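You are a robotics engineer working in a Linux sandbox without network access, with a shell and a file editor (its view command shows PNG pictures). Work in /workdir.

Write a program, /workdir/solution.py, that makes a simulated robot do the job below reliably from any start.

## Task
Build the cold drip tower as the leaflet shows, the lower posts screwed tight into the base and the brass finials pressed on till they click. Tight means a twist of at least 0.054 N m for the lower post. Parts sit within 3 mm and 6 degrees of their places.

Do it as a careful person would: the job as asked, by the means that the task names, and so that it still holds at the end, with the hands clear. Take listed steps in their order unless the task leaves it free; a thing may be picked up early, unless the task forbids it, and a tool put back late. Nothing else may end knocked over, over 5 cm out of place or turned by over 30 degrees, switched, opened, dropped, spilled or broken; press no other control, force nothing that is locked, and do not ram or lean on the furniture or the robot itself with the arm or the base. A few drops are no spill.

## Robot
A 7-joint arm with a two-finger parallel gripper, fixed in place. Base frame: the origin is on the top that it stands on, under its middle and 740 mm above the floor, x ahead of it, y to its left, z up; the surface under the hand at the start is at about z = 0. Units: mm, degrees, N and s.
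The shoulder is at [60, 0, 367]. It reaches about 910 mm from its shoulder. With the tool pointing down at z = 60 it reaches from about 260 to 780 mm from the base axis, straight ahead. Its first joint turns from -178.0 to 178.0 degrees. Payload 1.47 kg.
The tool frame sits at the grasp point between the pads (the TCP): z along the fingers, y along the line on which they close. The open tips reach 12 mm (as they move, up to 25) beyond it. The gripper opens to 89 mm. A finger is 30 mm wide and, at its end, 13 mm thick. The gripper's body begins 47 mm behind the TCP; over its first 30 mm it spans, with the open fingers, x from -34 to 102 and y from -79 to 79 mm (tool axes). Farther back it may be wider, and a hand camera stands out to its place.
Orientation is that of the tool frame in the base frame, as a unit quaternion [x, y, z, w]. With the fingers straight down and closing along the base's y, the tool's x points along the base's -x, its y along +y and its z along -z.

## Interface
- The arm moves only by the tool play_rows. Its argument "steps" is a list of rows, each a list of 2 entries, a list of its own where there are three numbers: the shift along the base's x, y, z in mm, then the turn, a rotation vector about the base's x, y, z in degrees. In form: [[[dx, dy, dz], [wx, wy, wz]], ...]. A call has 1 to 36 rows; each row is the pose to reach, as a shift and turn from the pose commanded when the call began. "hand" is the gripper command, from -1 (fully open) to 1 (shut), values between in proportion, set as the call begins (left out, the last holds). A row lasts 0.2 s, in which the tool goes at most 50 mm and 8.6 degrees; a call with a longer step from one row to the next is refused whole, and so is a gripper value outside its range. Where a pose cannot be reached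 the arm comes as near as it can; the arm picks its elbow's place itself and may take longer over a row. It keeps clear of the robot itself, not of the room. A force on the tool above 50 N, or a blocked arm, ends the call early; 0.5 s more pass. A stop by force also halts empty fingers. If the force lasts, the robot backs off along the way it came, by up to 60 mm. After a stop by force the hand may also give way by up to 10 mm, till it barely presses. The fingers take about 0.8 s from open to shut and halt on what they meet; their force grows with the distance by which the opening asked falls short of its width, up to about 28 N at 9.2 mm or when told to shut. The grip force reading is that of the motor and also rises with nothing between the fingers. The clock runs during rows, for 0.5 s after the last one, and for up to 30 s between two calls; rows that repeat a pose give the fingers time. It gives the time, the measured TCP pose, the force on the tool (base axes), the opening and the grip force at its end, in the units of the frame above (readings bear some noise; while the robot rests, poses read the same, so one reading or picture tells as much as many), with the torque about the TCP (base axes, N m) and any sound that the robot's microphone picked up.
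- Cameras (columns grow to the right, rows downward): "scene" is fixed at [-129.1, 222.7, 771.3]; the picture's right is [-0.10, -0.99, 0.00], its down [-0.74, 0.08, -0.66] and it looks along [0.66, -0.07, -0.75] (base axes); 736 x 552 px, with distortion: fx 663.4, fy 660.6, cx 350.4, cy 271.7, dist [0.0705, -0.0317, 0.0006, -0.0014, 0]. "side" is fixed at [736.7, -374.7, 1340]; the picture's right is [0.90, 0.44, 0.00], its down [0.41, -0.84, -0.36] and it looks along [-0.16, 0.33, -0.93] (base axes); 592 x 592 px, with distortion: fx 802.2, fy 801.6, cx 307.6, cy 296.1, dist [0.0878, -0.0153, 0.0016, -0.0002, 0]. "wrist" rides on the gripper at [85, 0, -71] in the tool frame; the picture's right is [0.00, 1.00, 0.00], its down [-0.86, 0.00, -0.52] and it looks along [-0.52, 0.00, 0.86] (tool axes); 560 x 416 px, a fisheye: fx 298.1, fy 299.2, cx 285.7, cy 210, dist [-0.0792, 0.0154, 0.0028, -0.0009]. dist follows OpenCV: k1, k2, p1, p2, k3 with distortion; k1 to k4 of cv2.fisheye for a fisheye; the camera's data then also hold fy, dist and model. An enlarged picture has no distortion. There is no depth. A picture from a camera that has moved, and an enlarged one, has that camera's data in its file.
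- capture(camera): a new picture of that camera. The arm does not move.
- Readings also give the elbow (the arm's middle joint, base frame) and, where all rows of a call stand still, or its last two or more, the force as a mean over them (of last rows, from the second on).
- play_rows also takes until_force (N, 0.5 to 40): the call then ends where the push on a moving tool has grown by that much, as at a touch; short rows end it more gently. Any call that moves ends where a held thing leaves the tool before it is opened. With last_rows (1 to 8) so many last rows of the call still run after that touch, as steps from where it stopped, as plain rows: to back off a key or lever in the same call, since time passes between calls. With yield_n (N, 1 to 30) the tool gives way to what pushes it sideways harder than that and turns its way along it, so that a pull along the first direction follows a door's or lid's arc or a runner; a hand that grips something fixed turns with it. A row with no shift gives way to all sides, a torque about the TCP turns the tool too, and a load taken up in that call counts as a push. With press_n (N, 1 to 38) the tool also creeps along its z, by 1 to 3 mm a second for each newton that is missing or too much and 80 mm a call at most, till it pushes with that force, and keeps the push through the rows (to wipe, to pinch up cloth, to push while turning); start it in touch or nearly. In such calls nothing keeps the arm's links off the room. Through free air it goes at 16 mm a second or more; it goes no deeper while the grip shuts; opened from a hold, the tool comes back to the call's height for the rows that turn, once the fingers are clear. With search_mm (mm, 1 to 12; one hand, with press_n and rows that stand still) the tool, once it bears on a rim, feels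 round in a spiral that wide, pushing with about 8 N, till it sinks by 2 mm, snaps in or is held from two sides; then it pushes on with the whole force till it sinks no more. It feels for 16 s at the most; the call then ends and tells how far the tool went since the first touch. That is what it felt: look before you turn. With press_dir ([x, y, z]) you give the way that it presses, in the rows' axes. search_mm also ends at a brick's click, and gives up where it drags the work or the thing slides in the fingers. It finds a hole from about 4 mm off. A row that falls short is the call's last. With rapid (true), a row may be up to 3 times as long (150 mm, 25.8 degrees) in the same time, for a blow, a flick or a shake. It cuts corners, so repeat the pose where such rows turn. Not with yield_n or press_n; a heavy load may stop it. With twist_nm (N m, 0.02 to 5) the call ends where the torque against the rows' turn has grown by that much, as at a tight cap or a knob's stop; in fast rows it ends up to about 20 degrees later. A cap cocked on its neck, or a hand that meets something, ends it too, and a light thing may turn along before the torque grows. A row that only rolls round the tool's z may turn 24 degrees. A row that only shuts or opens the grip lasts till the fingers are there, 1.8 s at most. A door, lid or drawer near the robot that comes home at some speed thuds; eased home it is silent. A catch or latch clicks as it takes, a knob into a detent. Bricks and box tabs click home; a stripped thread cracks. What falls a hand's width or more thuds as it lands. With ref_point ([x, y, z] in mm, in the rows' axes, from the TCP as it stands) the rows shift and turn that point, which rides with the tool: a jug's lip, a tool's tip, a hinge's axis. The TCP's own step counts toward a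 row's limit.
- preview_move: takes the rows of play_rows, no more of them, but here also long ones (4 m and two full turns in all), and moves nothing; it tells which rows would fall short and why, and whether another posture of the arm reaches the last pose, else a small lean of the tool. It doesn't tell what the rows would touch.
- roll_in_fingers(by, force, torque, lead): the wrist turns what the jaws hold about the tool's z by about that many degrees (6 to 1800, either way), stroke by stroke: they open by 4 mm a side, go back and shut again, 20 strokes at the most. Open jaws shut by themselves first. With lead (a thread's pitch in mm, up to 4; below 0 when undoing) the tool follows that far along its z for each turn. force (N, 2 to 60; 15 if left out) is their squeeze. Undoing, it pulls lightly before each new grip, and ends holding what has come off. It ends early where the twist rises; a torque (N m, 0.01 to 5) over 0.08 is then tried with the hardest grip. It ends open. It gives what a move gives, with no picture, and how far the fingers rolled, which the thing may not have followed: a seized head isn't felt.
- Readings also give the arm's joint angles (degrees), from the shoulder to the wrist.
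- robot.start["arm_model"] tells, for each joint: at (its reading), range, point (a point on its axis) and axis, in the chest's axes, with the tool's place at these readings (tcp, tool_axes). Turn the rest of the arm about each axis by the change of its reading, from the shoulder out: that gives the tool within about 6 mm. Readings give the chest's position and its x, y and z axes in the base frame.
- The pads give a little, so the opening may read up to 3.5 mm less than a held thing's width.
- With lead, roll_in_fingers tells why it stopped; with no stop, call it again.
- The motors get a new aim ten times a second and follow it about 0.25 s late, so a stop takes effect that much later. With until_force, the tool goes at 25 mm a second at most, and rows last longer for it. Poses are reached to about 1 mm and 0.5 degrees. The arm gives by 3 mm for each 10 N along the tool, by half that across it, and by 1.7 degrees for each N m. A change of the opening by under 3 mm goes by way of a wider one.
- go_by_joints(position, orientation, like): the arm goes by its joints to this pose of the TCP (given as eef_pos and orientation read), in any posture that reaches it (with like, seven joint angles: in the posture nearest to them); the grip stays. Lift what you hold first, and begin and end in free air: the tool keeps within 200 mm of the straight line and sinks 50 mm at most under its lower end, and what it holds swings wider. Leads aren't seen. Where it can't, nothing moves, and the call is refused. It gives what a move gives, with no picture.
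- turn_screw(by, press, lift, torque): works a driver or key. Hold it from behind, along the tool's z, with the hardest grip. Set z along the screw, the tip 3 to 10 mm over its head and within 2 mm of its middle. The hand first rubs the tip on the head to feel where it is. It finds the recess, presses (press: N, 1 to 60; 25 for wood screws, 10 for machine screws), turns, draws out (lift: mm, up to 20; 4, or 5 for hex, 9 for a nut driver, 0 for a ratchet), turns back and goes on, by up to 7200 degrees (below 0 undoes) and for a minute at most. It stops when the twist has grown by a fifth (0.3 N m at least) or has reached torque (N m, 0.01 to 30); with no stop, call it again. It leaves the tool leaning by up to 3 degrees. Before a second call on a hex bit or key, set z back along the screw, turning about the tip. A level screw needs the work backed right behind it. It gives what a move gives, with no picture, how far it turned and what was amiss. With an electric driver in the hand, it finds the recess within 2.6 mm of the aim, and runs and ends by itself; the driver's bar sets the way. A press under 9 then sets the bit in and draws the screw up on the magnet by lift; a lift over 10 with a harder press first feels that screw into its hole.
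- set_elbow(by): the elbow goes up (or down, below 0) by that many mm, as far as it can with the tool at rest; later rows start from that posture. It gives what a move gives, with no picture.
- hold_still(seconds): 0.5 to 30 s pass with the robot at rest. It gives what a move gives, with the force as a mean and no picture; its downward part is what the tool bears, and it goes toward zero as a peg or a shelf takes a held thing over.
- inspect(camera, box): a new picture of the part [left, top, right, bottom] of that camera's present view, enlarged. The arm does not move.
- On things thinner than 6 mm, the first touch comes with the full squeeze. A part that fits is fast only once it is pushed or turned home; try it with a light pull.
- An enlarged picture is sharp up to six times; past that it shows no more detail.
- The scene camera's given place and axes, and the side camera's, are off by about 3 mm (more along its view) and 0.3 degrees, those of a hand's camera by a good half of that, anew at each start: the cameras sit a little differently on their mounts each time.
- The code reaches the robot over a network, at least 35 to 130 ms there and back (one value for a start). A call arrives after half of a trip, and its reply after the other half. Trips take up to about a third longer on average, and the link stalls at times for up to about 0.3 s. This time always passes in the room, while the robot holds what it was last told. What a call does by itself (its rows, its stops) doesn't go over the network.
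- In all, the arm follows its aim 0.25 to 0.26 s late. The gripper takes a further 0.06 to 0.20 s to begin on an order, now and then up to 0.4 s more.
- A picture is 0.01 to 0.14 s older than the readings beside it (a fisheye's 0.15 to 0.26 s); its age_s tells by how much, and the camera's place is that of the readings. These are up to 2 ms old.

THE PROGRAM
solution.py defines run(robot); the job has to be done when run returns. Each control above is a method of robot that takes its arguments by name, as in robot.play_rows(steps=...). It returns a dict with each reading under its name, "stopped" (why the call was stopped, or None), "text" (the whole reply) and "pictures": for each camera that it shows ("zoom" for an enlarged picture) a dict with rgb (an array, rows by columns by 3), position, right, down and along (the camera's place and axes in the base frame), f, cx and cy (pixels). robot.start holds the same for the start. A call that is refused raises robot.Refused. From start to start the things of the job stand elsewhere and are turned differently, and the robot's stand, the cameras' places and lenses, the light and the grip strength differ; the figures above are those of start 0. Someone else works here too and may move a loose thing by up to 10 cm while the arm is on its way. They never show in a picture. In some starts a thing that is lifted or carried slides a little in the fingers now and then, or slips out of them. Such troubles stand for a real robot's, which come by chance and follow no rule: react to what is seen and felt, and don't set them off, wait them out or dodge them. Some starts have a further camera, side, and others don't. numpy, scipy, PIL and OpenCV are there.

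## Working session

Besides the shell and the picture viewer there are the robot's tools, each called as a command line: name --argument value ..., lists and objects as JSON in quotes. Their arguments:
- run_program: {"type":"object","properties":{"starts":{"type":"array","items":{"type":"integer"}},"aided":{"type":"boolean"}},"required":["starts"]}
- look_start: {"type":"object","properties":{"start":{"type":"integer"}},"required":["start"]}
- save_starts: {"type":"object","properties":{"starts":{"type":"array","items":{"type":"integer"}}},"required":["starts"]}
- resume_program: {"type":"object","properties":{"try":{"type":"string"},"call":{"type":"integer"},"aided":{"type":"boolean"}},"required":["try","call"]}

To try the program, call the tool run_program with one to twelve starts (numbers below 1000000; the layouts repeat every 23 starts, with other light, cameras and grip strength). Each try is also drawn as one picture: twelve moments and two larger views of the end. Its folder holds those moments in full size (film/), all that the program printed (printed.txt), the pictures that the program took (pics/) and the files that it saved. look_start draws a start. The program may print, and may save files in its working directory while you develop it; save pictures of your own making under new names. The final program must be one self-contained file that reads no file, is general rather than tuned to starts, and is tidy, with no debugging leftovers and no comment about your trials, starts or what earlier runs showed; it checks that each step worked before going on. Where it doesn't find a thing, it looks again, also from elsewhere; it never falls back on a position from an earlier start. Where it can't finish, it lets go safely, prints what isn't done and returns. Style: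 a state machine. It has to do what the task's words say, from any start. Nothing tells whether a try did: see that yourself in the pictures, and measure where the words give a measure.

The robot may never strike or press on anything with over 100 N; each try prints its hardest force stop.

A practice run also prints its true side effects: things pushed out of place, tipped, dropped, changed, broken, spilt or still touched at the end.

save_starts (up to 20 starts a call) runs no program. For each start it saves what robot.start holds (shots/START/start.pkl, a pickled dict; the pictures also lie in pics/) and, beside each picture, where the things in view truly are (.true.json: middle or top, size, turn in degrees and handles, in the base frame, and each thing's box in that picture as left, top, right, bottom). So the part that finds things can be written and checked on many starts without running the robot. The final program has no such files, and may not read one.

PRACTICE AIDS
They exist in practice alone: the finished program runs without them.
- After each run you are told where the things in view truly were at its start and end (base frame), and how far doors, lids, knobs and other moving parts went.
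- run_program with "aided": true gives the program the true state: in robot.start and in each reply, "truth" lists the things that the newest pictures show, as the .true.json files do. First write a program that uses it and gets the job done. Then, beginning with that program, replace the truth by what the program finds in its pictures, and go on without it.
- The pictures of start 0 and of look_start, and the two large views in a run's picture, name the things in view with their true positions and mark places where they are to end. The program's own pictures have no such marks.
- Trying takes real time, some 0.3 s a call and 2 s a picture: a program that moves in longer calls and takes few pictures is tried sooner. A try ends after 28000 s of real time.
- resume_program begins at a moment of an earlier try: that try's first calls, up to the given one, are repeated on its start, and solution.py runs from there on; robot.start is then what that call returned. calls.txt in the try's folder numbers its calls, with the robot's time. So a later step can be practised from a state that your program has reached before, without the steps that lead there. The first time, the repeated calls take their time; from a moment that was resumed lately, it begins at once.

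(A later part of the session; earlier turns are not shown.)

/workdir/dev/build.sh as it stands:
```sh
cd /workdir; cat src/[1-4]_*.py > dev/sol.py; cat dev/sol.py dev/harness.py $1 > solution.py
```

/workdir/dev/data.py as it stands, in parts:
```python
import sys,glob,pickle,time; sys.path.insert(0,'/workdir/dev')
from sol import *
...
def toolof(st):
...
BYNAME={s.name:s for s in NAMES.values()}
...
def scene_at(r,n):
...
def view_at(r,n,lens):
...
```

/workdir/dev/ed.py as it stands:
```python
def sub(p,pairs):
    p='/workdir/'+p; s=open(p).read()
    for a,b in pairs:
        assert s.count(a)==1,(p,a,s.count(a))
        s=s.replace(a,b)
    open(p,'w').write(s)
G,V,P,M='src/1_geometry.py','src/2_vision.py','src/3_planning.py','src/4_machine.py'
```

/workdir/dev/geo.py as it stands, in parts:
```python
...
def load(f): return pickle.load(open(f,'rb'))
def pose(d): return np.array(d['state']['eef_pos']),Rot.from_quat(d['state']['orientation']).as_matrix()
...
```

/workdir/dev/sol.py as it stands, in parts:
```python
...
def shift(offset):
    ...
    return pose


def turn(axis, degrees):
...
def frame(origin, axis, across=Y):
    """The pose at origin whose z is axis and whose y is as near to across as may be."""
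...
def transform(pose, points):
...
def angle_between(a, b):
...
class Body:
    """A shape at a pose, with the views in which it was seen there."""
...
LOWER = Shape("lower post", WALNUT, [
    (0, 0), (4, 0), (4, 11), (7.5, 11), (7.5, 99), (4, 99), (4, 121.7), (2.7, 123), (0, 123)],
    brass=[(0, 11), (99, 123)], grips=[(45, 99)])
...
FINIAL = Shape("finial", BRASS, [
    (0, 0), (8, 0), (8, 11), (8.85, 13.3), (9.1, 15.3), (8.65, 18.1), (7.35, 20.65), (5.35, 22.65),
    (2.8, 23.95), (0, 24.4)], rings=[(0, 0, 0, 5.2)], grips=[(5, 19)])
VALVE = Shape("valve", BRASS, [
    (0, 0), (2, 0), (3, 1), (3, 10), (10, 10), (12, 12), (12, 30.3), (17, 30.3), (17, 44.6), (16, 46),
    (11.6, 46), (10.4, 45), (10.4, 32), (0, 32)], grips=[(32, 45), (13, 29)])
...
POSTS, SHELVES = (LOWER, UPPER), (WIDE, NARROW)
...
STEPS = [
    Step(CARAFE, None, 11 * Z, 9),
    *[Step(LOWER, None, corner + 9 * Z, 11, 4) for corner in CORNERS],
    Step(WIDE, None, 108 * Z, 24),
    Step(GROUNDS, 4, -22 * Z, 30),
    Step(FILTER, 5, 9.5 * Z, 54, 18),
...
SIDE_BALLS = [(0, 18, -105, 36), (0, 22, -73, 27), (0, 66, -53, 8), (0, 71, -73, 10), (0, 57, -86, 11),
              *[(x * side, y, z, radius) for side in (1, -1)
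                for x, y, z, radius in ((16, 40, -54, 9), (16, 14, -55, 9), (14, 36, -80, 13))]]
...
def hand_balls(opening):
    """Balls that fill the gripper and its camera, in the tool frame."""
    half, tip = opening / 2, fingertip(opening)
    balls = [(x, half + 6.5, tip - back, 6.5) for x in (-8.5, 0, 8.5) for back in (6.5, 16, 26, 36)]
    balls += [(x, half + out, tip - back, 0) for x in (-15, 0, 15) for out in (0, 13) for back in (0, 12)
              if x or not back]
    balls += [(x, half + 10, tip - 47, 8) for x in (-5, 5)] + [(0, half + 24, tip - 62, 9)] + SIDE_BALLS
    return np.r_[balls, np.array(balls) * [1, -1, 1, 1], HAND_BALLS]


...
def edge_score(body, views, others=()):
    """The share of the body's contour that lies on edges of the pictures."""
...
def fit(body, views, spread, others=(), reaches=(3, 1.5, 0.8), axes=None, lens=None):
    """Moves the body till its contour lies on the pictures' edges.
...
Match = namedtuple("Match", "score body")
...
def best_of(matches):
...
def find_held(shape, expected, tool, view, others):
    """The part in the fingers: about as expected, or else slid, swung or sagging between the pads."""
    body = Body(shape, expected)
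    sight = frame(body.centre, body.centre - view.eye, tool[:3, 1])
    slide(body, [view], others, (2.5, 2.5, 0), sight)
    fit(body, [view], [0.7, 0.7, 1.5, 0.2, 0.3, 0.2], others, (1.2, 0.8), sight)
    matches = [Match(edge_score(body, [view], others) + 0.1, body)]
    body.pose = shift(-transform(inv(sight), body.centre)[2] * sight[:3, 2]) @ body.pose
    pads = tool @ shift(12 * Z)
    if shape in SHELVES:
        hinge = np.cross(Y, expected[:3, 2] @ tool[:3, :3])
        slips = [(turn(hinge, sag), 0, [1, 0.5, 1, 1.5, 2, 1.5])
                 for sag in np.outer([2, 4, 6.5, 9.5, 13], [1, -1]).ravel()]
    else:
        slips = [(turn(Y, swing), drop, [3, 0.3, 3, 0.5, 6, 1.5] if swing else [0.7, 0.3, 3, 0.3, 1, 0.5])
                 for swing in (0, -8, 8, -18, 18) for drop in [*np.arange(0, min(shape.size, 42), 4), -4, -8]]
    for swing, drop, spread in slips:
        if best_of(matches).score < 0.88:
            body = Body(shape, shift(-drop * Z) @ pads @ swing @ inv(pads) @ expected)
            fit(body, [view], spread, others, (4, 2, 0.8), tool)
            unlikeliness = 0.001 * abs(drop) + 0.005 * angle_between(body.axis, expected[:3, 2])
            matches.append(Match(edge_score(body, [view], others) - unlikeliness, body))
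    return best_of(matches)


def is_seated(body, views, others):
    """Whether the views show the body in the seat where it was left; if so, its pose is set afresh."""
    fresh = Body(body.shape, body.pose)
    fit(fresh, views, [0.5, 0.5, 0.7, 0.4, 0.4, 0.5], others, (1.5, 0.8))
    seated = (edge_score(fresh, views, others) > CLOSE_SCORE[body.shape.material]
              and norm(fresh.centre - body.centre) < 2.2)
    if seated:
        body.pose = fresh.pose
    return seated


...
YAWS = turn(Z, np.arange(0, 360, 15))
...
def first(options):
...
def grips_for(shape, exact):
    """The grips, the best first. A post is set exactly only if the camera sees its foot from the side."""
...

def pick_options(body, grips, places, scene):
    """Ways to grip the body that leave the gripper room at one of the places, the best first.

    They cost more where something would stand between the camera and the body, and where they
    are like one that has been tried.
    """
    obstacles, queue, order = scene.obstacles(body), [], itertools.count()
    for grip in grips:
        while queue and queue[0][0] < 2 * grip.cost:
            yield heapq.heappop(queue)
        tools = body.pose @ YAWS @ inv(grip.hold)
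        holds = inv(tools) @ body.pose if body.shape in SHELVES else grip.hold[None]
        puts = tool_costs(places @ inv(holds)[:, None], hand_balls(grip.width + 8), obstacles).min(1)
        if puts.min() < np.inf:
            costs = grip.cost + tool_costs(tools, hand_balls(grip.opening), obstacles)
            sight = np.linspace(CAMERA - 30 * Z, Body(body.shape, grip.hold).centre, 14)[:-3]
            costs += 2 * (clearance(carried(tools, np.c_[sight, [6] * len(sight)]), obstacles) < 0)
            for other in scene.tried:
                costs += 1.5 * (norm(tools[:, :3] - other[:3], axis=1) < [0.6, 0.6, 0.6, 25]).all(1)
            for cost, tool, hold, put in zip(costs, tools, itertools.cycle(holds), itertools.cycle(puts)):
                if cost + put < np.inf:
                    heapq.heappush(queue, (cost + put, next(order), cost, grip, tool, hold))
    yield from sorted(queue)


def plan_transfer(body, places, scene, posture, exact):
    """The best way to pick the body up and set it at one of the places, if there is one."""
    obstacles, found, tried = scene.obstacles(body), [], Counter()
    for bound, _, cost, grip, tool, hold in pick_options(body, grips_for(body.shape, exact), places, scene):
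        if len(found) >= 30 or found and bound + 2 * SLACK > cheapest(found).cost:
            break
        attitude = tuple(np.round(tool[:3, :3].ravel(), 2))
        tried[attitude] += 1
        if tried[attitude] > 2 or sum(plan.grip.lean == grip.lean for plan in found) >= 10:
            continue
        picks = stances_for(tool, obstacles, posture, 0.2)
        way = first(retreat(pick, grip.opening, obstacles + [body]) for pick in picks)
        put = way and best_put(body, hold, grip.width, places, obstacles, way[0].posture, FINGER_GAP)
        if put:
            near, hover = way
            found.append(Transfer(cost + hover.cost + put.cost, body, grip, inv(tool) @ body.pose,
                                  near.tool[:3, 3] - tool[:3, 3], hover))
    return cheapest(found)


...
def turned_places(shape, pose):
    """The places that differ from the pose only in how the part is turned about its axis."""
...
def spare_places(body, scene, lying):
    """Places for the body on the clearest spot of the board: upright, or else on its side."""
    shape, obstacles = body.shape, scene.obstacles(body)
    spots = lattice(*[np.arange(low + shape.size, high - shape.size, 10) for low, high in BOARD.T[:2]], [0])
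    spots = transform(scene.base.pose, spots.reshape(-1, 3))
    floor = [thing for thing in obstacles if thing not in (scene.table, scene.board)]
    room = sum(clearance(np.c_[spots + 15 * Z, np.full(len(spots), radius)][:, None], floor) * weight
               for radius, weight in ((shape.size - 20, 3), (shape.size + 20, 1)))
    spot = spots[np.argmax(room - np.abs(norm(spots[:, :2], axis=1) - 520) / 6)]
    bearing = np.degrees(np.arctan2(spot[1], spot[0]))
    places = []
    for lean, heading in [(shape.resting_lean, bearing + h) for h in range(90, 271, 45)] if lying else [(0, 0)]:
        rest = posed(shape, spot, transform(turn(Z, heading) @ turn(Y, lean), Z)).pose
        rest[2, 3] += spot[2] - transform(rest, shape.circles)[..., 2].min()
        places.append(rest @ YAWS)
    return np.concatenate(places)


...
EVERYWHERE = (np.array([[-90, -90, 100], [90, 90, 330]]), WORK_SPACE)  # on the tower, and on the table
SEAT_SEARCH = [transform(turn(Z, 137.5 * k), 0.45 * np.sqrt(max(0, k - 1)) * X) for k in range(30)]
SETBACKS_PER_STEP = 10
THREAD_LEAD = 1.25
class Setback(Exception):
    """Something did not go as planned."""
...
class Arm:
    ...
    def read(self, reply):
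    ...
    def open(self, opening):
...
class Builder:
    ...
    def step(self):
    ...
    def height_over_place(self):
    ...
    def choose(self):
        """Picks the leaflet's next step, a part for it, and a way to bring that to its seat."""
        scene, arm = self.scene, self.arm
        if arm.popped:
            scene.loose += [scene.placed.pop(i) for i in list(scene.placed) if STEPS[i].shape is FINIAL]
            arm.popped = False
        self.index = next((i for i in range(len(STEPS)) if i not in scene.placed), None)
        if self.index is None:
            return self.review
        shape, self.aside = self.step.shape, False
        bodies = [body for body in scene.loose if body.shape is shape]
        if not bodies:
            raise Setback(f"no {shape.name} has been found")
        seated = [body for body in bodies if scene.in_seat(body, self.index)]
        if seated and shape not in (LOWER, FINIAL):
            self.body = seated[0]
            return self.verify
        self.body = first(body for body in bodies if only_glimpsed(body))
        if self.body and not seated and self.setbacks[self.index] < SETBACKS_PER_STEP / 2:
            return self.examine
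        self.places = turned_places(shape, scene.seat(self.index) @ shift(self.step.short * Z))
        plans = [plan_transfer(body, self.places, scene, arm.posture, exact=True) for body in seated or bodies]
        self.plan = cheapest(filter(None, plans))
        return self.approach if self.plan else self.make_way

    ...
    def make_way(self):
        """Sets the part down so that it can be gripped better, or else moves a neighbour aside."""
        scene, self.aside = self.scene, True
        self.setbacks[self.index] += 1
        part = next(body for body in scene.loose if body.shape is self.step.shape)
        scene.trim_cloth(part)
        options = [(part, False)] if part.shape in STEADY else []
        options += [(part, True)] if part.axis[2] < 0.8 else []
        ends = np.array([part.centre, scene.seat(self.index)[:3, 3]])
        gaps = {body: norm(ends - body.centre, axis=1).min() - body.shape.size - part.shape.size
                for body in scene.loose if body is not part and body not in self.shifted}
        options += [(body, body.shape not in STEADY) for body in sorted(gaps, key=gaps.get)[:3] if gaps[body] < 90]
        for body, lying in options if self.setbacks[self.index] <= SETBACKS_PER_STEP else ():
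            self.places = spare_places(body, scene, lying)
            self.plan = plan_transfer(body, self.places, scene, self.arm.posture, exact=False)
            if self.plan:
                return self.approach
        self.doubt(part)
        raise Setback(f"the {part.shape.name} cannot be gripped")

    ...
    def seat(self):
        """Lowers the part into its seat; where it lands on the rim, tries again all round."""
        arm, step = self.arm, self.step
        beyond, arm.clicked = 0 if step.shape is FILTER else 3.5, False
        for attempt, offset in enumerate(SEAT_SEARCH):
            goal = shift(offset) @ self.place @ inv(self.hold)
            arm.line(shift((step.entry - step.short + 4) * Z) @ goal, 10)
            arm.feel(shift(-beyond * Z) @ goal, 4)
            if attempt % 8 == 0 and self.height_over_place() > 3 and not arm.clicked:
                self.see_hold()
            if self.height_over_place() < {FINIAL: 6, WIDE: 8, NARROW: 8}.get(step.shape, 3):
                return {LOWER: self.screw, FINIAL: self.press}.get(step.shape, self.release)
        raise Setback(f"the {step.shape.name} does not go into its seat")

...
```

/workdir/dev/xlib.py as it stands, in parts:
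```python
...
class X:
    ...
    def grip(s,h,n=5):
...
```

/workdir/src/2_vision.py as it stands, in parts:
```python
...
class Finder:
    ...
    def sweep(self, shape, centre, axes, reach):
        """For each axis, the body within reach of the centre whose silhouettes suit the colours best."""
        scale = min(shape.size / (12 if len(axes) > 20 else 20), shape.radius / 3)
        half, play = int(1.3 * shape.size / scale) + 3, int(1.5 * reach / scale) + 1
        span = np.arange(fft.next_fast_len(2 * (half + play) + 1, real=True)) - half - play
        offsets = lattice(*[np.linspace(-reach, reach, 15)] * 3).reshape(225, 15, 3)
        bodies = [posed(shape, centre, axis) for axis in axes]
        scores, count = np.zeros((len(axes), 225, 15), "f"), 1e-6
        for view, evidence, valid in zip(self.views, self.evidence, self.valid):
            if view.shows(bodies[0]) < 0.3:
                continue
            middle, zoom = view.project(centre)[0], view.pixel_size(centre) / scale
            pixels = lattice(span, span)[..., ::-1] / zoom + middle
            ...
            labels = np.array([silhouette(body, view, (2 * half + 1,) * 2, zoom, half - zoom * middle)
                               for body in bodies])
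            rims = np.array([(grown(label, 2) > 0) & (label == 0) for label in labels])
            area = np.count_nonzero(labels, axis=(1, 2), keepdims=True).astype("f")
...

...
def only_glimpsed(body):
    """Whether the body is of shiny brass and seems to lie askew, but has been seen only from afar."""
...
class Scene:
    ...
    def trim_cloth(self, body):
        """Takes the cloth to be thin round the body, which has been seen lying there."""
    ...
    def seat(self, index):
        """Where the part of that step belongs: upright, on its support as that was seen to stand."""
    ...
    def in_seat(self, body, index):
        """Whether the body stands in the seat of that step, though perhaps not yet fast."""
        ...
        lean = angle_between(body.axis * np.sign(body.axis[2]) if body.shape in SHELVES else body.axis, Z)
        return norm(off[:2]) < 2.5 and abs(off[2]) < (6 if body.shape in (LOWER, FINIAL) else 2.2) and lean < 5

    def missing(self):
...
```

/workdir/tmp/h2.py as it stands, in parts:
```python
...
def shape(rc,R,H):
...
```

View /workdir/tmp/m.png

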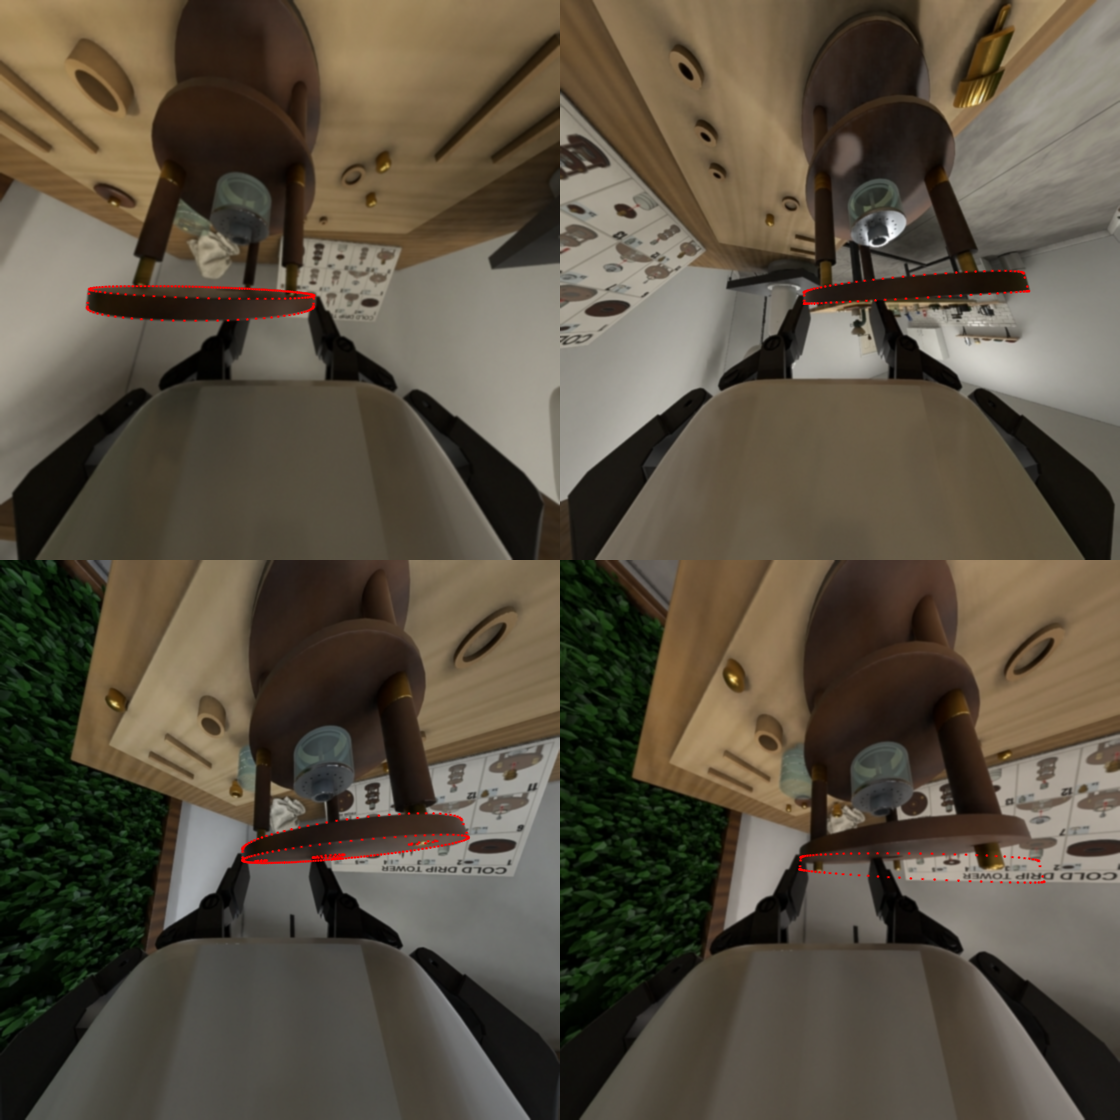

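```bash
cd /workdir; export OMP_NUM_THREADS=1; python3 - <<'E'
import sys; sys.path.insert(0,'/workdir/dev')
from ed import *
s=open(V).read()
a=s.index("    pads = tool @ shift(12 * Z)"); b=s.index("def is_seated")
s=s[:a]+'''    pads, axes = tool @ shift(12 * Z), tool
    if shape in SHELVES:
        axes = frame(0 * Z, expected[:3, 2], tool[:3, 1])
        hinge = axes[:3, 0] @ tool[:3, :3]
        slips = [(turn(hinge, sag) @ turn(Y, swing), 0, [1, 0.5, 1, 1.5, 2, YS])
                 for swing in (0, -4, 4, -8, 8, -12, 12) for sag in (0, -2, 2, -4, 4, -6.5, 6.5)]
    else:
        slips = [(turn(Y, swing), drop, [3, 0.3, 3, 0.5, 6, 1.5] if swing else [0.7, 0.3, 3, 0.3, 1, 0.5])
                 for swing in (0, -8, 8, -18, 18) for drop in [*np.arange(0, min(shape.size, 42), 4), -4, -8]]
    for swing, drop, spread in slips:
        if best_of(matches).score < 0.88:
            body = Body(shape, shift(-drop * Z) @ pads @ swing @ inv(pads) @ expected)
            fit(body, [view], spread, others, (4, 2, 0.8), axes)
            unlikeliness = 0.001 * abs(drop) + 0.005 * angle_between(body.axis, expected[:3, 2])
            matches.append(Match(edge_score(body, [view], others) - unlikeliness, body))
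    return best_of(matches)


'''+s[b:]
open(V,'w').write(s)
E
sh dev/build.sh; cat > tmp/i.py <<'E'
import sys; sys.path.insert(0,'/workdir/dev')
from data import *
import sol
E=[]
for run in sorted(glob.glob('/workdir/runs/03[689]_start*')):
  for f in sorted(glob.glob(run+'/*_held.dat'),key=num):
    name,before,after,n=pickle.load(open(f,'rb'))
    if 'shelf' not in name or not glob.glob(run+'/%03d_carry.pkl'%n): continue
    sc,lens,d=scene_at(run,n); v,x=view_at(run,n,lens); T=toolof(x['state'])
    t=[t for t in x['truth'] if name.split()[0] in t['name']]
    if not t or t[0]['tilt']>20: continue
    t=t[0]; yaw=lambda P:np.degrees(np.arctan2(P[1,0],P[0,0])); e=lambda P:((yaw(P)-t['yaw']+30)%60-30)
    row=[name[0]=='n',e(before)]
    for sol.YS in (0.1,1.5):
        m=find_held(BYNAME[name],before,T,v,[sc.base,*sc.placed.values()]); b=m.body
        row+=[m.score,e(b.pose),angle_between(b.axis,Z)-t['tilt'],norm((b.centre-t['centre'])[:2])]
    E.append(row)
E=np.array(E); print(E[E[:,0]==1][:,1:].round(1))
for k in (0,1): print(np.sqrt((E[E[:,0]==k]**2).mean(0)))
E
python tmp/i.py
```

```text
[[ 0.1  0.8  0.1 -0.4  1.7  0.8  0.2 -0.4  1.7]
 [ 0.   0.7  0.1 -0.1  0.7  0.8  0.3 -0.   0.7]
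 [ 1.   0.8  1.  -0.2  0.6  0.8  0.2 -0.3  0.5]
 [ 1.   0.9  1.   0.   2.3  0.9  1.   0.   2.3]
 [ 0.8  0.8  0.8 -0.2  0.5  0.8 -0.2 -0.1  0.3]
 [ 0.2  0.9  0.2  0.7  0.4  0.9  0.5  0.5  0.4]
 [-0.1  0.8 -0.1 -0.1  0.8  0.8 -0.1 -0.1  0.8]
 [-0.2  0.8 -0.2  0.7  1.7  0.8  0.3  0.6  1.6]
 [ 0.2  0.8  0.3 -0.1  0.5  0.8  1.8 -0.1  0.5]
 [ 0.1  0.9  0.   0.7  0.3  0.9 -0.6  0.1  0.7]
 [ 1.   0.8  0.5  0.2  0.6  0.9 -0.3 -0.1  0.9]
 [-0.7  1.  -0.3 -0.9  0.9  1.  -0.3 -0.9  0.9]
 [ 0.2  0.9  0.2  0.1  0.4  0.9 -0.3 -0.   0.3]
 [-0.2  0.8 -0.1 -0.6  0.2  0.8  0.4 -0.7  0.3]
 [-0.   0.8  0.   0.   0.7  0.8 -0.5  0.1  0.6]
 [-0.1  0.9  0.1  0.3  1.1  0.9  0.5  0.3  1.1]
 [ 0.9  1.   0.6 -1.6  2.2  1.   0.6 -1.6  2.2]
 [-0.   0.8  0.  -0.6  0.6  0.8  0.1 -0.6  0.5]
 [ 1.1  0.8  1.1 -0.   0.2  0.8  0.7 -0.   0.3]
 [ 0.1  1.   0.1  0.3  0.1  1.   0.1  0.3  0.1]
 [-0.   0.9  0.  -0.1  0.9  0.9  0.2 -0.1  0.9]
 [-1.9  1.  -1.4  0.2  0.7  1.  -1.4  0.2  0.7]
 [ 2.   0.8  2.   0.1  1.7  0.8  2.   0.1  1.7]
 [ 1.1  1.   1.   0.2  0.9  1.   1.   0.2  0.9]
 [-1.2  0.8 -1.2 -0.5  0.6  0.8 -1.  -0.6  0.6]
 [ 0.1  0.7  0.1  0.2  0.7  0.7 -0.5  0.3  0.7]
 [-0.1  0.8 -0.1 -0.4  0.9  0.8 -0.7 -0.4  1.1]
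 [ 1.1  0.8  1.   0.1  0.9  0.8 -0.8  0.1  1. ]
 [-1.   0.8 -1.   0.3  1.1  0.8 -0.5  0.3  1.1]
 [ 1.   0.7  1.   0.3  0.3  0.8  2.3  0.3  0.3]
 [-0.3  0.9 -0.2  0.4  1.1  0.9 -0.2  0.4  1.1]]
[0.   0.59 0.91 0.45 0.41 0.73 0.91 0.45 0.41 0.73]
[1.   0.8  0.85 0.72 0.47 1.01 0.85 0.84 0.45 1.02]
```

```bash
cd /workdir; export OMP_NUM_THREADS=1; python3 - <<'E'
import sys; sys.path.insert(0,'/workdir/dev')
from ed import *
sub(V,[("1.5, 2, YS]","1.5, 2, 0.1]"),
('''        return norm(off[:2]) < 2.5 and abs(off[2]) < (6 if body.shape in (LOWER, FINIAL) else 2.2) and lean < 5
''','''        limits = {LOWER: (2.5, 6, 5), FINIAL: (6, 6, 12)}.get(body.shape, (2.5, 2.2, 5))
        return np.less((norm(off[:2]), abs(off[2]), lean), limits).all()

    def liftable(self):
        """The loose parts, but for any finial on a pin: lifting that would pull the post out."""
        pins = [index for index, step in enumerate(STEPS) if step.shape is FINIAL]
        return [body for body in self.loose
                if body.shape is not FINIAL or not any(self.in_seat(body, index) for index in pins)]
''')])
sub(G,[("""    balls += [(x, half + 10, tip - 47, 8) for x in (-5, 5)] + [(0, half + 24, tip - 62, 9)] + SIDE_BALLS
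""","""    for x in (-5, 5):
        balls += [(x, half + 10, tip - 47, 8), (x, half + 24, tip - 62, 9)]
    balls += SIDE_BALLS
""")])
sub(P,[("def pick_options(body, grips, places, scene):","def pick_options(body, places, scene, exact):"),
("""    They cost more where something would stand between the camera and the body, and where they
    are like one that has been tried.
""","""    They cost more where something would stand between the camera and the body, and where they
    are like one that has been tried. After two such tries, the body is rather set aside first.
"""),
("    for grip in grips:\n        while queue","    for grip in grips_for(body.shape, exact):\n        while queue"),
("""            for other in scene.tried:
                costs += 1.5 * (norm(tools[:, :3] - other[:3], axis=1) < [0.6, 0.6, 0.6, 25]).all(1)
""","""            tries = sum((norm(tools[:, :3] - other[:3], axis=1) < [0.6, 0.6, 0.6, 25]).all(1)
                        for other in scene.tried)
            costs += np.where(exact and tries >= 2, np.inf, 1.5 * tries)
"""),
("pick_options(body, grips_for(body.shape, exact), places, scene):","pick_options(body, places, scene, exact):"),
("""    places = []
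    for lean, heading in [(shape.resting_lean, bearing + h) for h in range(90, 271, 45)] if lying else [(0, 0)]:
""","""    if shape in SHELVES:
        return shift(spot + 4 * Z) @ YAWS
    places = []
    for lean, heading in [(shape.resting_lean, bearing + h) for h in range(90, 271, 45)] if lying else [(0, 0)]:
""")])
sub(M,[("""SEAT_SEARCH = [transform(turn(Z, 137.5 * k), 0.45 * np.sqrt(max(0, k - 1)) * X) for k in range(30)]
""","""# How a part is shifted and turned from its place at each attempt to seat it: an outward spiral.
SEAT_SEARCH = [shift(transform(turn(Z, 137.5 * k), 0.45 * np.sqrt(max(0, k - 1)) * X))
               @ turn(Z, (0, 0, 1.5, -1.5)[k % 4]) for k in range(30)]
"""),
("goal = shift(offset) @ self.place @ inv(self.hold)","goal = self.place @ offset @ inv(self.hold)"),
("""            if attempt % 8 == 0 and self.height_over_place() > 3 and not arm.clicked:
""","""            if (attempt % 8 == 0 or step.shape in SHELVES) and self.height_over_place() > 3 and not arm.clicked:
"""),
("""        bodies = [body for body in scene.loose if body.shape is shape]
        if not bodies:
            raise Setback(f"no {shape.name} has been found")
        seated = [body for body in bodies if scene.in_seat(body, self.index)]
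        if seated and shape not in (LOWER, FINIAL):
            self.body = seated[0]
            return self.verify
        self.body = first(body for body in bodies if only_glimpsed(body))
        if self.body and not seated and self.setbacks[self.index] < SETBACKS_PER_STEP / 2:
            return self.examine
""","""        seated = [body for body in scene.loose if body.shape is shape and scene.in_seat(body, self.index)]
        bodies = seated or [body for body in scene.liftable() if body.shape is shape]
        if not bodies:
            raise Setback(f"no {shape.name} has been found")
        self.body = first(filter(only_glimpsed, bodies)) or bodies[0]
        if seated and shape not in (LOWER, FINIAL):
            return self.verify
        if not seated and only_glimpsed(self.body) and self.setbacks[self.index] < SETBACKS_PER_STEP / 2:
            return self.examine
"""),
("for body in seated or bodies]","for body in bodies]"),
("""        scene, self.aside = self.scene, True
        self.setbacks[self.index] += 1
        part = next(body for body in scene.loose if body.shape is self.step.shape)
        scene.trim_cloth(part)
""","""        scene, part, self.aside = self.scene, self.body, True
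        self.setbacks[self.index] += 1
        scene.trim_cloth(part)
"""),
("""            self.places = spare_places(body, scene, lying)
            self.plan = plan_transfer(body, self.places, scene, self.arm.posture, exact=False)
            if self.plan:
                return self.approach
""","""            if body in scene.liftable():
                self.places = spare_places(body, scene, lying)
                self.plan = plan_transfer(body, self.places, scene, self.arm.posture, exact=False)
                if self.plan:
                    return self.approach
""")])
E
sh dev/build.sh; cat > tmp/e.py <<'E'
import sys; sys.path.insert(0,'/workdir/dev')
from data import *
sc,lens,d=scene_at('/workdir/runs/039_start69',475); b=[b for b in sc.loose if b.shape is VALVE][0]
for k in range(4):
    t=time.process_time(); p=plan_transfer(b,turned_places(VALVE,sc.seat(15)),sc,d['posture'],True); ex=bool(p)
    p=p or plan_transfer(b,spare_places(b,sc,True),sc,d['posture'],False)
    print(ex,p and (round(p.cost,1),p.grip.lean,p.grip.width,p.hold[:3,3].round(),p.hover.posture.round()),'%.1f'%(time.process_time()-t))
    sc.tried.append(b.pose@inv(p.hold))
E
python tmp/e.py; cat dev/mock.py | head -60
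```

```text
True (np.float64(5.6), -15, np.float64(34.0), array([11.,  0., 62.]), array([ 80.,  59., -26., 131.,  78., -38.,  12.])) 5.4
True (np.float64(7.1), -15, np.float64(34.0), array([11.,  0., 62.]), array([ 80.,  59., -26., 131.,  78., -38.,  12.])) 3.7
False (np.float64(4.1), -75, np.float64(34.0), array([33.,  0., 26.]), array([ 27.,  41., -10.,  89.,  -6.,  61.,  40.])) 8.2
False (np.float64(4.8), 75, np.float64(34.0), array([-33.,   0.,  26.]), array([  12.,   42.,    9.,   88.,  -20.,   63., -132.])) 9.4
"""kinematic mock: python dev/mock.py [-v] starts"""
import sys; sys.path.insert(0,'/workdir/dev')
from data import *
import sol
VERB='-v' in sys.argv
class Fake:
    class Refused(Exception): pass
    def __init__(s,st):
        s.q=np.array(st['joint angles'],float); s.T=link_poses(s.q)[-1]; s.o=88.9; s.t=0; s.calls=0; s.pics=0; s.swings=0; s.worst={}
        s.start=dict(st); s.start.update(s.reply())
    def reply(s,stopped=None,text=''):
        return {'eef_pos':s.T[:3,3],'orientation':Rotation.from_matrix(s.T[:3,:3]).as_quat(),'joint angles':s.q,'opening':s.o,'stopped':stopped,'text':text,'ft_force':[0,0,0],'torque':[0,0,0]}
    def check(s,Q,kind):
        b=s.b; tools=link_poses(Q)[-1]; held=b.arm.holds()
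        obs=b.scene.obstacles(b.body if held or s.state in('grasp','screw','release','set_down') else None)
        g={'arm':clearance(arm_balls(Q),obs).min(),'hand':clearance(carried(tools,hand_balls(s.o)),obs).min()}
        if held and b.hold is not None and s.state=='carry': g['part']=clearance(carried(tools@b.hold,b.body.shape.skin),obs).min()
        if g['arm']<s.worst.get(b.index,(30,))[0]:
            o=min(obs,key=lambda o:clearance(arm_balls(Q),[o]).min()); s.worst[b.index]=(round(g['arm']),s.state,kind,getattr(o.shape,'name',o.centre.round().tolist()))
        for k,v in g.items():
            if v<{'arm':8,'hand':.5,'part':2}[k]: print('    ! %s gap %.1f in %s %s'%(k,v,s.state,kind))
        if not in_range(Q).all(): print('    ! joint range in',s.state,Q[~in_range(Q)][0].round())
    def play_rows(s,steps,hand=None,until_force=None,**k):
        s.calls+=1; assert len(steps)<=36; S=np.array(steps); d=np.diff(np.r_[np.zeros((1,2,3)),S],axis=0)
        assert norm(d[:,0],axis=1).max()<=50 and norm(d[:,1],axis=1).max()<=8.6,(norm(d,axis=2).max(0))
        P=[twisted(s.T,x.ravel()) for x in S]; stopped=None; text=''; b=s.b
        if hand is not None: s.o=b.plan.grip.width if hand==1 else (1-hand)/2*88.9
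        if until_force and b.arm.holds() and s.state in('seat','set_down','press'):
            z=b.place[2,3]; keep=[p for p in P if (p@b.hold)[2,3]>=z-.01]
            if len(keep)<len(P): p=P[len(keep)]; P=keep+[shift((z-(p@b.hold)[2,3])*Z)@p]; stopped='the force on the tool changed by as much as was asked'; text='heard: snap'
        Q=[s.q]
        for p in P:
            js=sol.JOINT_STEP; sol.JOINT_STEP=30; f=follow(Q[-1],p); sol.JOINT_STEP=js
            if f is None: Q=None; break
            Q.append(f[-1])
        Q=Q and np.array(Q)
        if Q is None: print('    ! unreachable rows in',s.state); return s.reply('the arm was blocked')
        s.check(Q,'rows'); s.q,s.T=Q[-1],P[-1]; s.t+=.2*len(P)+.6
        return s.reply(stopped,text)
    def go_by_joints(s,position,orientation,like):
        s.calls+=1; q=np.array(like); s.check(np.linspace(s.q,q,80),'joints'); s.t+=1+np.abs(q-s.q).max()/50
        if s.b.arm.holds(): s.swings+=1; print('    ~ swing with load',s.b.body.shape.name,s.q.round(),q.round(),s.T[:3,3].round(),np.round(position))
        s.q=q; s.T=link_poses(q)[-1]; return s.reply()
    def roll_in_fingers(s,**k): s.o=22.7; s.t+=40; return s.reply(text='rose to the torque')
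    def hold_still(s,**k): return s.reply()
def mock(sn,seed=None):
    F=[f for r in sorted(glob.glob('/workdir/runs/0[2-9]*_start*'))[::-1] if int(r.split('start')[1])%23==sn for f in sorted(glob.glob(r+'/[0-9]*scene.dat'),key=num)[:1]]
    F=[f for f in F if len(pickle.load(open(f,'rb'))['loose'])==18]
    if not F: print(sn,'no scene'); return
    sc,_,d=scene_of(F[0])
    st=pickle.load(open(f'/workdir/shots/{sn}/start.pkl','rb')); r=Fake(st); r.start=st; b=Builder(r); r.b=b; b.scene=sc
    r.q=np.array(d['posture'],float); r.T=link_poses(r.q)[-1]; b.arm.read(r.reply()); b.arm.aim=r.T
    def look(*a,**k): r.pics+=1; r.t+=1
    b.arm.look=look; sc.take_stock=lambda *a,**k:None
    sol.still_there=lambda *a,**k:True; sol.is_seated=lambda *a,**k:True; sol.find_held=lambda shape,e,*a,**k:Match(1,Body(shape,e))
    state=b.choose; t0=time.process_time(); n=0; line=''
    while state:
        r.state=state.__name__; t=time.process_time()
        try: nxt=state()
        except Setback as e:
```

```bash
cd /workdir; export OMP_NUM_THREADS=1; python3 - <<'E'
import sys; sys.path.insert(0,'/workdir/dev')
from ed import *
sub(G,[("""    for x in (-5, 5):
        balls += [(x, half + 10, tip - 47, 8), (x, half + 24, tip - 62, 9)]
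    balls += SIDE_BALLS
""","""    balls += [(x, half + 10, tip - 47, 8) for x in (-5, 5)] + [(0, half + 24, tip - 62, 9)] + SIDE_BALLS
""")])
E
sh dev/build.sh; awk 'length>116 {print FILENAME": "FNR": "length}' src/*.py; python3 - <<'E'
import ast,re,collections
s=open('/workdir/dev/sol.py').read(); t=ast.parse(s)
names=collections.Counter(re.findall(r'[A-Za-z_]\w*',s))
for n in ast.walk(t):
    if isinstance(n,(ast.FunctionDef,ast.ClassDef)) and names[n.name]<2: print('unused def',n.name)
    if isinstance(n,ast.Name) and isinstance(n.ctx,ast.Store) and names[n.id]<2: print('unused name',n.id)
    if isinstance(n,ast.Attribute) and isinstance(n.ctx,ast.Store) and names[n.attr]<2: print('unused attr',n.attr)
for f in ast.walk(t):
    if isinstance(f,ast.FunctionDef):
        st={n.id for n in ast.walk(f) if isinstance(n,ast.Name) and isinstance(n.ctx,ast.Store)}|{a.arg for a in f.args.args}
        ld={n.id for n in ast.walk(f) if isinstance(n,ast.Name) and isinstance(n.ctx,ast.Load)}
        if st-ld-{'_','self'}: print(f.name,st-ld-{'_','self'})
E
grep -n -i -E "truth|open\(|pickle|start [0-9]|trial|debug" dev/sol.py; sed -n '/^class Builder/,$p' src/4_machine.py | sed -n '135,400p'
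```

```text
src/2_vision.py: 386: 120
src/3_planning.py: 254: 119
src/4_machine.py: 279: 118
1058:        trials = best + reach * lattice(*[np.linspace(-1, 1, 11)] * 3).reshape(-1, 3)
1059:        poses = (base.pose @ shift(trials * [1, 1, 0] + (TABLE[1, 2] + 5) * Z) @ turn(Z, trials[:, 2])
1068:        best = trials[np.argmax(score)]
1133:    def lies_open(self, index):
1643:    def open(self, opening):
1733:            self.arm.open(opening)
1774:            if scene.lies_open(index) and not is_seated(Body(body.shape, body.pose), views, scene.obstacles(body)):
1826:        self.arm.open(self.arm.opening + 9)
1930:            self.arm.open(plan.grip.opening)
1945:            arm.open(plan.grip.opening)
2109:            arm.open(8)
        return best_put(self.body, self.hold, self.arm.opening, self.places, self.obstacles(), self.arm.posture, -0.5)

    def height_over_place(self):
        return (self.arm.tool @ self.hold)[2, 3] - self.place[2, 3]

    def settle(self, body):
        """Notes that the part at hand now stands there on its own."""
        self.scene.loose.remove(self.body)
        self.scene.loose.append(body)
        self.body, self.last_seen = body, body.centre

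    def let_go(self, body):
        self.arm.open(self.arm.opening + 9)
        self.settle(body)
        self.withdraw()

    def lower_anywhere(self):
        """Lowers what the hand holds till it bears on something, and lets go."""
        while self.arm.aim[2, 3] > 0 and not self.arm.feel(shift(-100 * Z) @ self.arm.aim, 3):
            pass
        self.let_go(Body(self.body.shape, self.arm.tool @ self.hold))

    # States

    def find_board(self):
        """Finds the board in the scene camera, and failing that from other places as well."""
        arm, views = self.arm, []
        for bearing in (None, -15, -55, 25):
            if bearing is not None:
                arm.line(shift(max(0, 330 - arm.aim[2, 3]) * Z) @ arm.aim)
                lookout = turn(Z, bearing) @ shift([400, 0, 330]) @ turn(Y, 160) @ turn(Z, 180)
                arm.swing(stances_for(lookout, STAND, arm.posture)[0].posture)
                views.append(arm.look(transform(lookout, 350 * Z - 70 * X), 270))
            views.append(arm.overview())
            score, base = find_board(views)
            if score > 0.45:
                self.scene = Scene(base)
                return self.survey
        raise Setback("the board is not to be seen")

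    def survey(self):
        """Measures the base, learns how the hand's camera sits, and finds all that is on the table."""
        scene, lens = self.scene, self.arm.lens
        close, wide = self.views_of(BASE_VIEWS, 110, upright=True), self.table_views()
        lens.board_colour = board_colour(wide, scene.base)
        base = measure_base(scene, close, wide)
        if base is None:
            raise Setback("the base is not where it seemed to be")
        leaflet = find_leaflet(wide, base)
        scene = self.scene = Scene(base, leaflet, find_cloth(wide, base, leaflet))
        scene.take_stock(wide + close, [WORK_SPACE], FAIR)
        if scene.missing():
            scene.take_stock(wide + close + self.table_views(), [WORK_SPACE], FAIR)
        return self.choose

    def choose(self):
        """Picks the leaflet's next step, a part for it, and a way to bring that to its seat."""
        scene, arm = self.scene, self.arm
        if arm.popped:
            scene.loose += [scene.placed.pop(i) for i in list(scene.placed) if STEPS[i].shape is FINIAL]
            arm.popped = False
        self.index = next((i for i in range(len(STEPS)) if i not in scene.placed), None)
        if self.index is None:
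            return self.review
        shape, self.aside = self.step.shape, False
        seated = [body for body in scene.loose if body.shape is shape and scene.in_seat(body, self.index)]
        bodies = seated or [body for body in scene.liftable() if body.shape is shape]
        if not bodies:
            raise Setback(f"no {shape.name} has been found")
        self.body = first(filter(only_glimpsed, bodies)) or bodies[0]
        if seated and shape not in (LOWER, FINIAL):
            return self.verify
        if not seated and only_glimpsed(self.body) and self.setbacks[self.index] < SETBACKS_PER_STEP / 2:
            return self.examine
        self.places = turned_places(shape, scene.seat(self.index) @ shift(self.step.short * Z))
        plans = [plan_transfer(body, self.places, scene, arm.posture, exact=True) for body in bodies]
        self.plan = cheapest(filter(None, plans))
        return self.approach if self.plan else self.make_way

    def examine(self):
        """Finds a small part afresh from close by, to tell which way it points."""
        body, scene = self.body, self.scene
        views = self.views_round(body.centre, body.shape.size + 30, 200, 130)
        self.doubt(body)
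        spot = scene.base.local(body.centre)
        scene.take_stock(views, [np.array([spot - 24, spot + 24])], FAIR, gate=0.12)
        if body.shape in scene.missing():
            raise Setback(f"the {body.shape.name} is not where it was seen")
        return self.choose

    def make_way(self):
        """Sets the part down so that it can be gripped better, or else moves a neighbour aside."""
        scene, part, self.aside = self.scene, self.body, True
        self.setbacks[self.index] += 1
        scene.trim_cloth(part)
        options = [(part, False)] if part.shape in STEADY else []
        options += [(part, True)] if part.axis[2] < 0.8 else []
        ends = np.array([part.centre, scene.seat(self.index)[:3, 3]])
        gaps = {body: norm(ends - body.centre, axis=1).min() - body.shape.size - part.shape.size
                for body in scene.loose if body is not part and body not in self.shifted}
        options += [(body, body.shape not in STEADY) for body in sorted(gaps, key=gaps.get)[:3] if gaps[body] < 90]
        for body, lying in options if self.setbacks[self.index] <= SETBACKS_PER_STEP else ():
            if body in scene.liftable():
                self.places = spare_places(body, scene, lying)
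                self.plan = plan_transfer(body, self.places, scene, self.arm.posture, exact=False)
                if self.plan:
                    return self.approach
        self.doubt(part)
        raise Setback(f"the {part.shape.name} cannot be gripped")

    def approach(self):
        """Goes to just short of the part, and looks whether it still is where it was seen."""
        plan, body = self.plan, self.plan.body
        self.body, self.last_seen = body, body.centre
        self.scene.tried.append(body.pose @ inv(plan.hold))
        if self.arm.opening > plan.grip.opening:
            self.arm.open(plan.grip.opening)
        self.go(self.route_to(plan.hover), plan.grip.opening)
        self.see_part()
        self.arm.line(shift(plan.back) @ body.pose @ inv(plan.hold), 22)
        self.see_part()
        return self.grasp

    def grasp(self):
        arm, body, plan = self.arm, self.body, self.plan
        tool = body.pose @ inv(plan.hold)
        if arm.feel(tool, 5, 5):
            if norm(arm.tool[:3, 3] - tool[:3, 3]) > 3:
                raise Setback(f"the fingers met something on their way to the {body.shape.name}")
            arm.line(shift(0.8 * unit(plan.back)) @ arm.aim)
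        if not arm.shut(plan.grip.width):
            arm.open(plan.grip.opening)
            raise Setback(f"the fingers missed the {body.shape.name}")
        landing = transform(inv(arm.tool), tool[:3, 3])
        self.hold, arm.clicked = shift(landing * [1, 0, 1]) @ plan.hold, False
        if not self.aside and self.scene.in_seat(body, self.index):
            self.place = self.scene.seat(self.index)
            return self.screw if body.shape is LOWER else self.press
        return self.lift

    def lift(self):
        """Takes the part out of where it lies, away from the table's edge, and up over the other parts."""
        arm, body, base = self.arm, self.body, self.scene.base
        balls, obstacles = self.balls(), self.obstacles()
        at_edge = base.local(arm.aim[:3, 3])[1] < TABLE[0, 1] + 80 and arm.aim[2, 3] < 100
        low = at_edge and way_out(arm.stance, balls, obstacles, [Z], 18, -1)
        inward = (base.pose @ turn(Z, np.array([0, 25, -25, 50, -50])))[:, :3, 1] + 0.2 * Z
        inland = low and way_out(low, balls, obstacles, inward, 90, 3)
        if inland:
            arm.line(low.tool, 10)
            arm.line(inland.tool, 20)
        else:
            directions = [Z, body.axis * np.sign(body.axis[2]), *leaning_axes(Z, 30, 8), *leaning_axes(Z, 75, 8)]
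            lifted = way_out(arm.stance, balls, obstacles, directions, 40, -NEAR)
            arm.line(lifted.tool if lifted else shift(40 * Z) @ arm.aim, 10)
        lowest = carried(arm.aim, balls)[:, 2].min()
        raised = lowest < 90 and way_out(arm.stance, balls, obstacles, [Z], 105 - lowest, 3)
        if raised:
            arm.line(raised.tool)
        return self.carry

    def carry(self):
        """Brings the part to just over its place, and there looks how it lies in the fingers."""
        arm, height = self.arm, 35 if self.aside else self.step.entry - self.step.short + 22
        for _ in range(3):
            put = self.put_stance()
            if not put:
                break
            self.place = put.tool @ self.hold
            self.go(self.route_to(stance_after(put, shift(height * Z) @ put.tool, self.obstacles())))
            if not self.see_hold() and not self.aside:
                raise Setback(f"the {self.body.shape.name} is not seen in the fingers")
            tool = self.place @ inv(self.hold)
            room = clearance(carried(tool, hand_balls(arm.opening + 4)), self.obstacles()) > -1
            if room and np.abs(twist(put.tool, tool)).max() < 8:
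                return self.set_down if self.aside else self.seat
        raise Setback(f"the {self.body.shape.name} cannot be brought to its place as it is held")

    def seat(self):
        """Lowers the part into its seat; where it lands on the rim, tries again all round."""
        arm, step = self.arm, self.step
        beyond, arm.clicked = 0 if step.shape is FILTER else 3.5, False
        for attempt, offset in enumerate(SEAT_SEARCH):
            goal = self.place @ offset @ inv(self.hold)
            arm.line(shift((step.entry - step.short + 4) * Z) @ goal, 10)
            arm.feel(shift(-beyond * Z) @ goal, 4)
            if (attempt % 8 == 0 or step.shape in SHELVES) and self.height_over_place() > 3 and not arm.clicked:
                self.see_hold()
            if self.height_over_place() < {FINIAL: 6, WIDE: 8, NARROW: 8}.get(step.shape, 3):
                return {LOWER: self.screw, FINIAL: self.press}.get(step.shape, self.release)
        raise Setback(f"the {step.shape.name} does not go into its seat")

    def press(self):
        """Presses the finial on till it clicks. One that was found on its pin may have clicked before."""
        arm, found_on_pin = self.arm, self.scene.in_seat(self.body, self.index)
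        for force in (8,) if found_on_pin else (8, 11):
            if not arm.clicked:
                arm.feel(shift(-(5 + force / 3) * Z) @ arm.aim, force, 1.5)
        if not arm.clicked and not found_on_pin:
            raise Setback("the finial does not click")
        return self.release

    def screw(self):
        """Screws the lower post in till it is tight, holding it from straight above."""
        arm, scene = self.arm, self.scene
        post = Body(LOWER, self.place)
        if angle_between(self.hold[:3, 2], -Z) > 2 or norm(transform(self.hold, 90 * Z)[:2]) > 1.5:
            self.let_go(post)
            self.go(self.route_to(plan_screwing(post, scene.obstacles(), arm.posture)), 28)
            if arm.feel(shift(-60 * Z) @ arm.aim, 5, 5):
                raise Setback("the fingers met something on their way to the post")
        else:
            self.settle(post)
        if not any(arm.roll(1500, 0.08) for _ in range(3)) or not any(arm.roll(90, 0.11) for _ in range(2)):
            raise Setback("the post does not come tight")
        post.pose = scene.seat(self.index)
        self.withdraw()
        return self.verify

    def release(self):
        self.let_go(Body(self.step.shape, self.place @ shift(-self.step.short * Z)))
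        return self.verify

    def verify(self):
        """Looks whether the part sits in its seat: from here, and in doubt from all round."""
        body, scene = self.body, self.scene
        views = [self.arm.look(body.centre, 1.15 * body.shape.size + 10)]
        if not is_seated(body, views, scene.obstacles(body)):
            views = self.views_round(body.centre, body.shape.size + 25, 220, 170)
            if not is_seated(body, views, scene.obstacles(body)):
                self.doubt(body)
                raise Setback(f"the {body.shape.name} does not sit in its seat")
        scene.loose.remove(body)
        scene.placed[self.index], scene.shunned, scene.tried = body, [], []
        return self.choose

    def set_down(self):
        """Sets the part down out of the way and lets go of it."""
        arm = self.arm
        goal = self.place @ inv(self.hold)
        arm.line(shift(30 * Z) @ goal, 10)
        arm.feel(shift(-6 * Z) @ goal, 2)
        self.let_go(Body(self.body.shape, arm.tool @ self.hold))
        self.shifted.append(self.body)
        return self.search

    def search(self):
        """Looks round where a part was last seen, and then wherever else a missing one may be."""
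        scene, views, round_tower = self.scene, [], []
        if self.setbacks[self.index] > SETBACKS_PER_STEP:
            return self.give_up
        spot = None if self.last_seen is None else scene.base.local(self.last_seen) * [1, 1, 0]
        if spot is not None and norm(spot) < 130 and scene.placed:
            round_tower = self.tower_views()
            scene.take_stock(round_tower, EVERYWHERE, SURE)
        elif spot is not None:
            height = max(290, scene.tower_height() + 320 - norm(spot))
            views = self.views_round(transform(scene.base.pose, spot + 20 * Z), 150, height, 120)
            scene.take_stock(views, [np.clip(spot + [[-140, -140, -99], [140, 140, 199]], *WORK_SPACE)], SURE)
        if scene.missing():
            views += self.table_views()
            scene.take_stock(views, [WORK_SPACE], SURE)
        if scene.missing() and not round_tower:
            round_tower = self.tower_views()
            scene.take_stock(round_tower, EVERYWHERE, SURE)
        if self.index is not None and self.step.shape in scene.missing():
```

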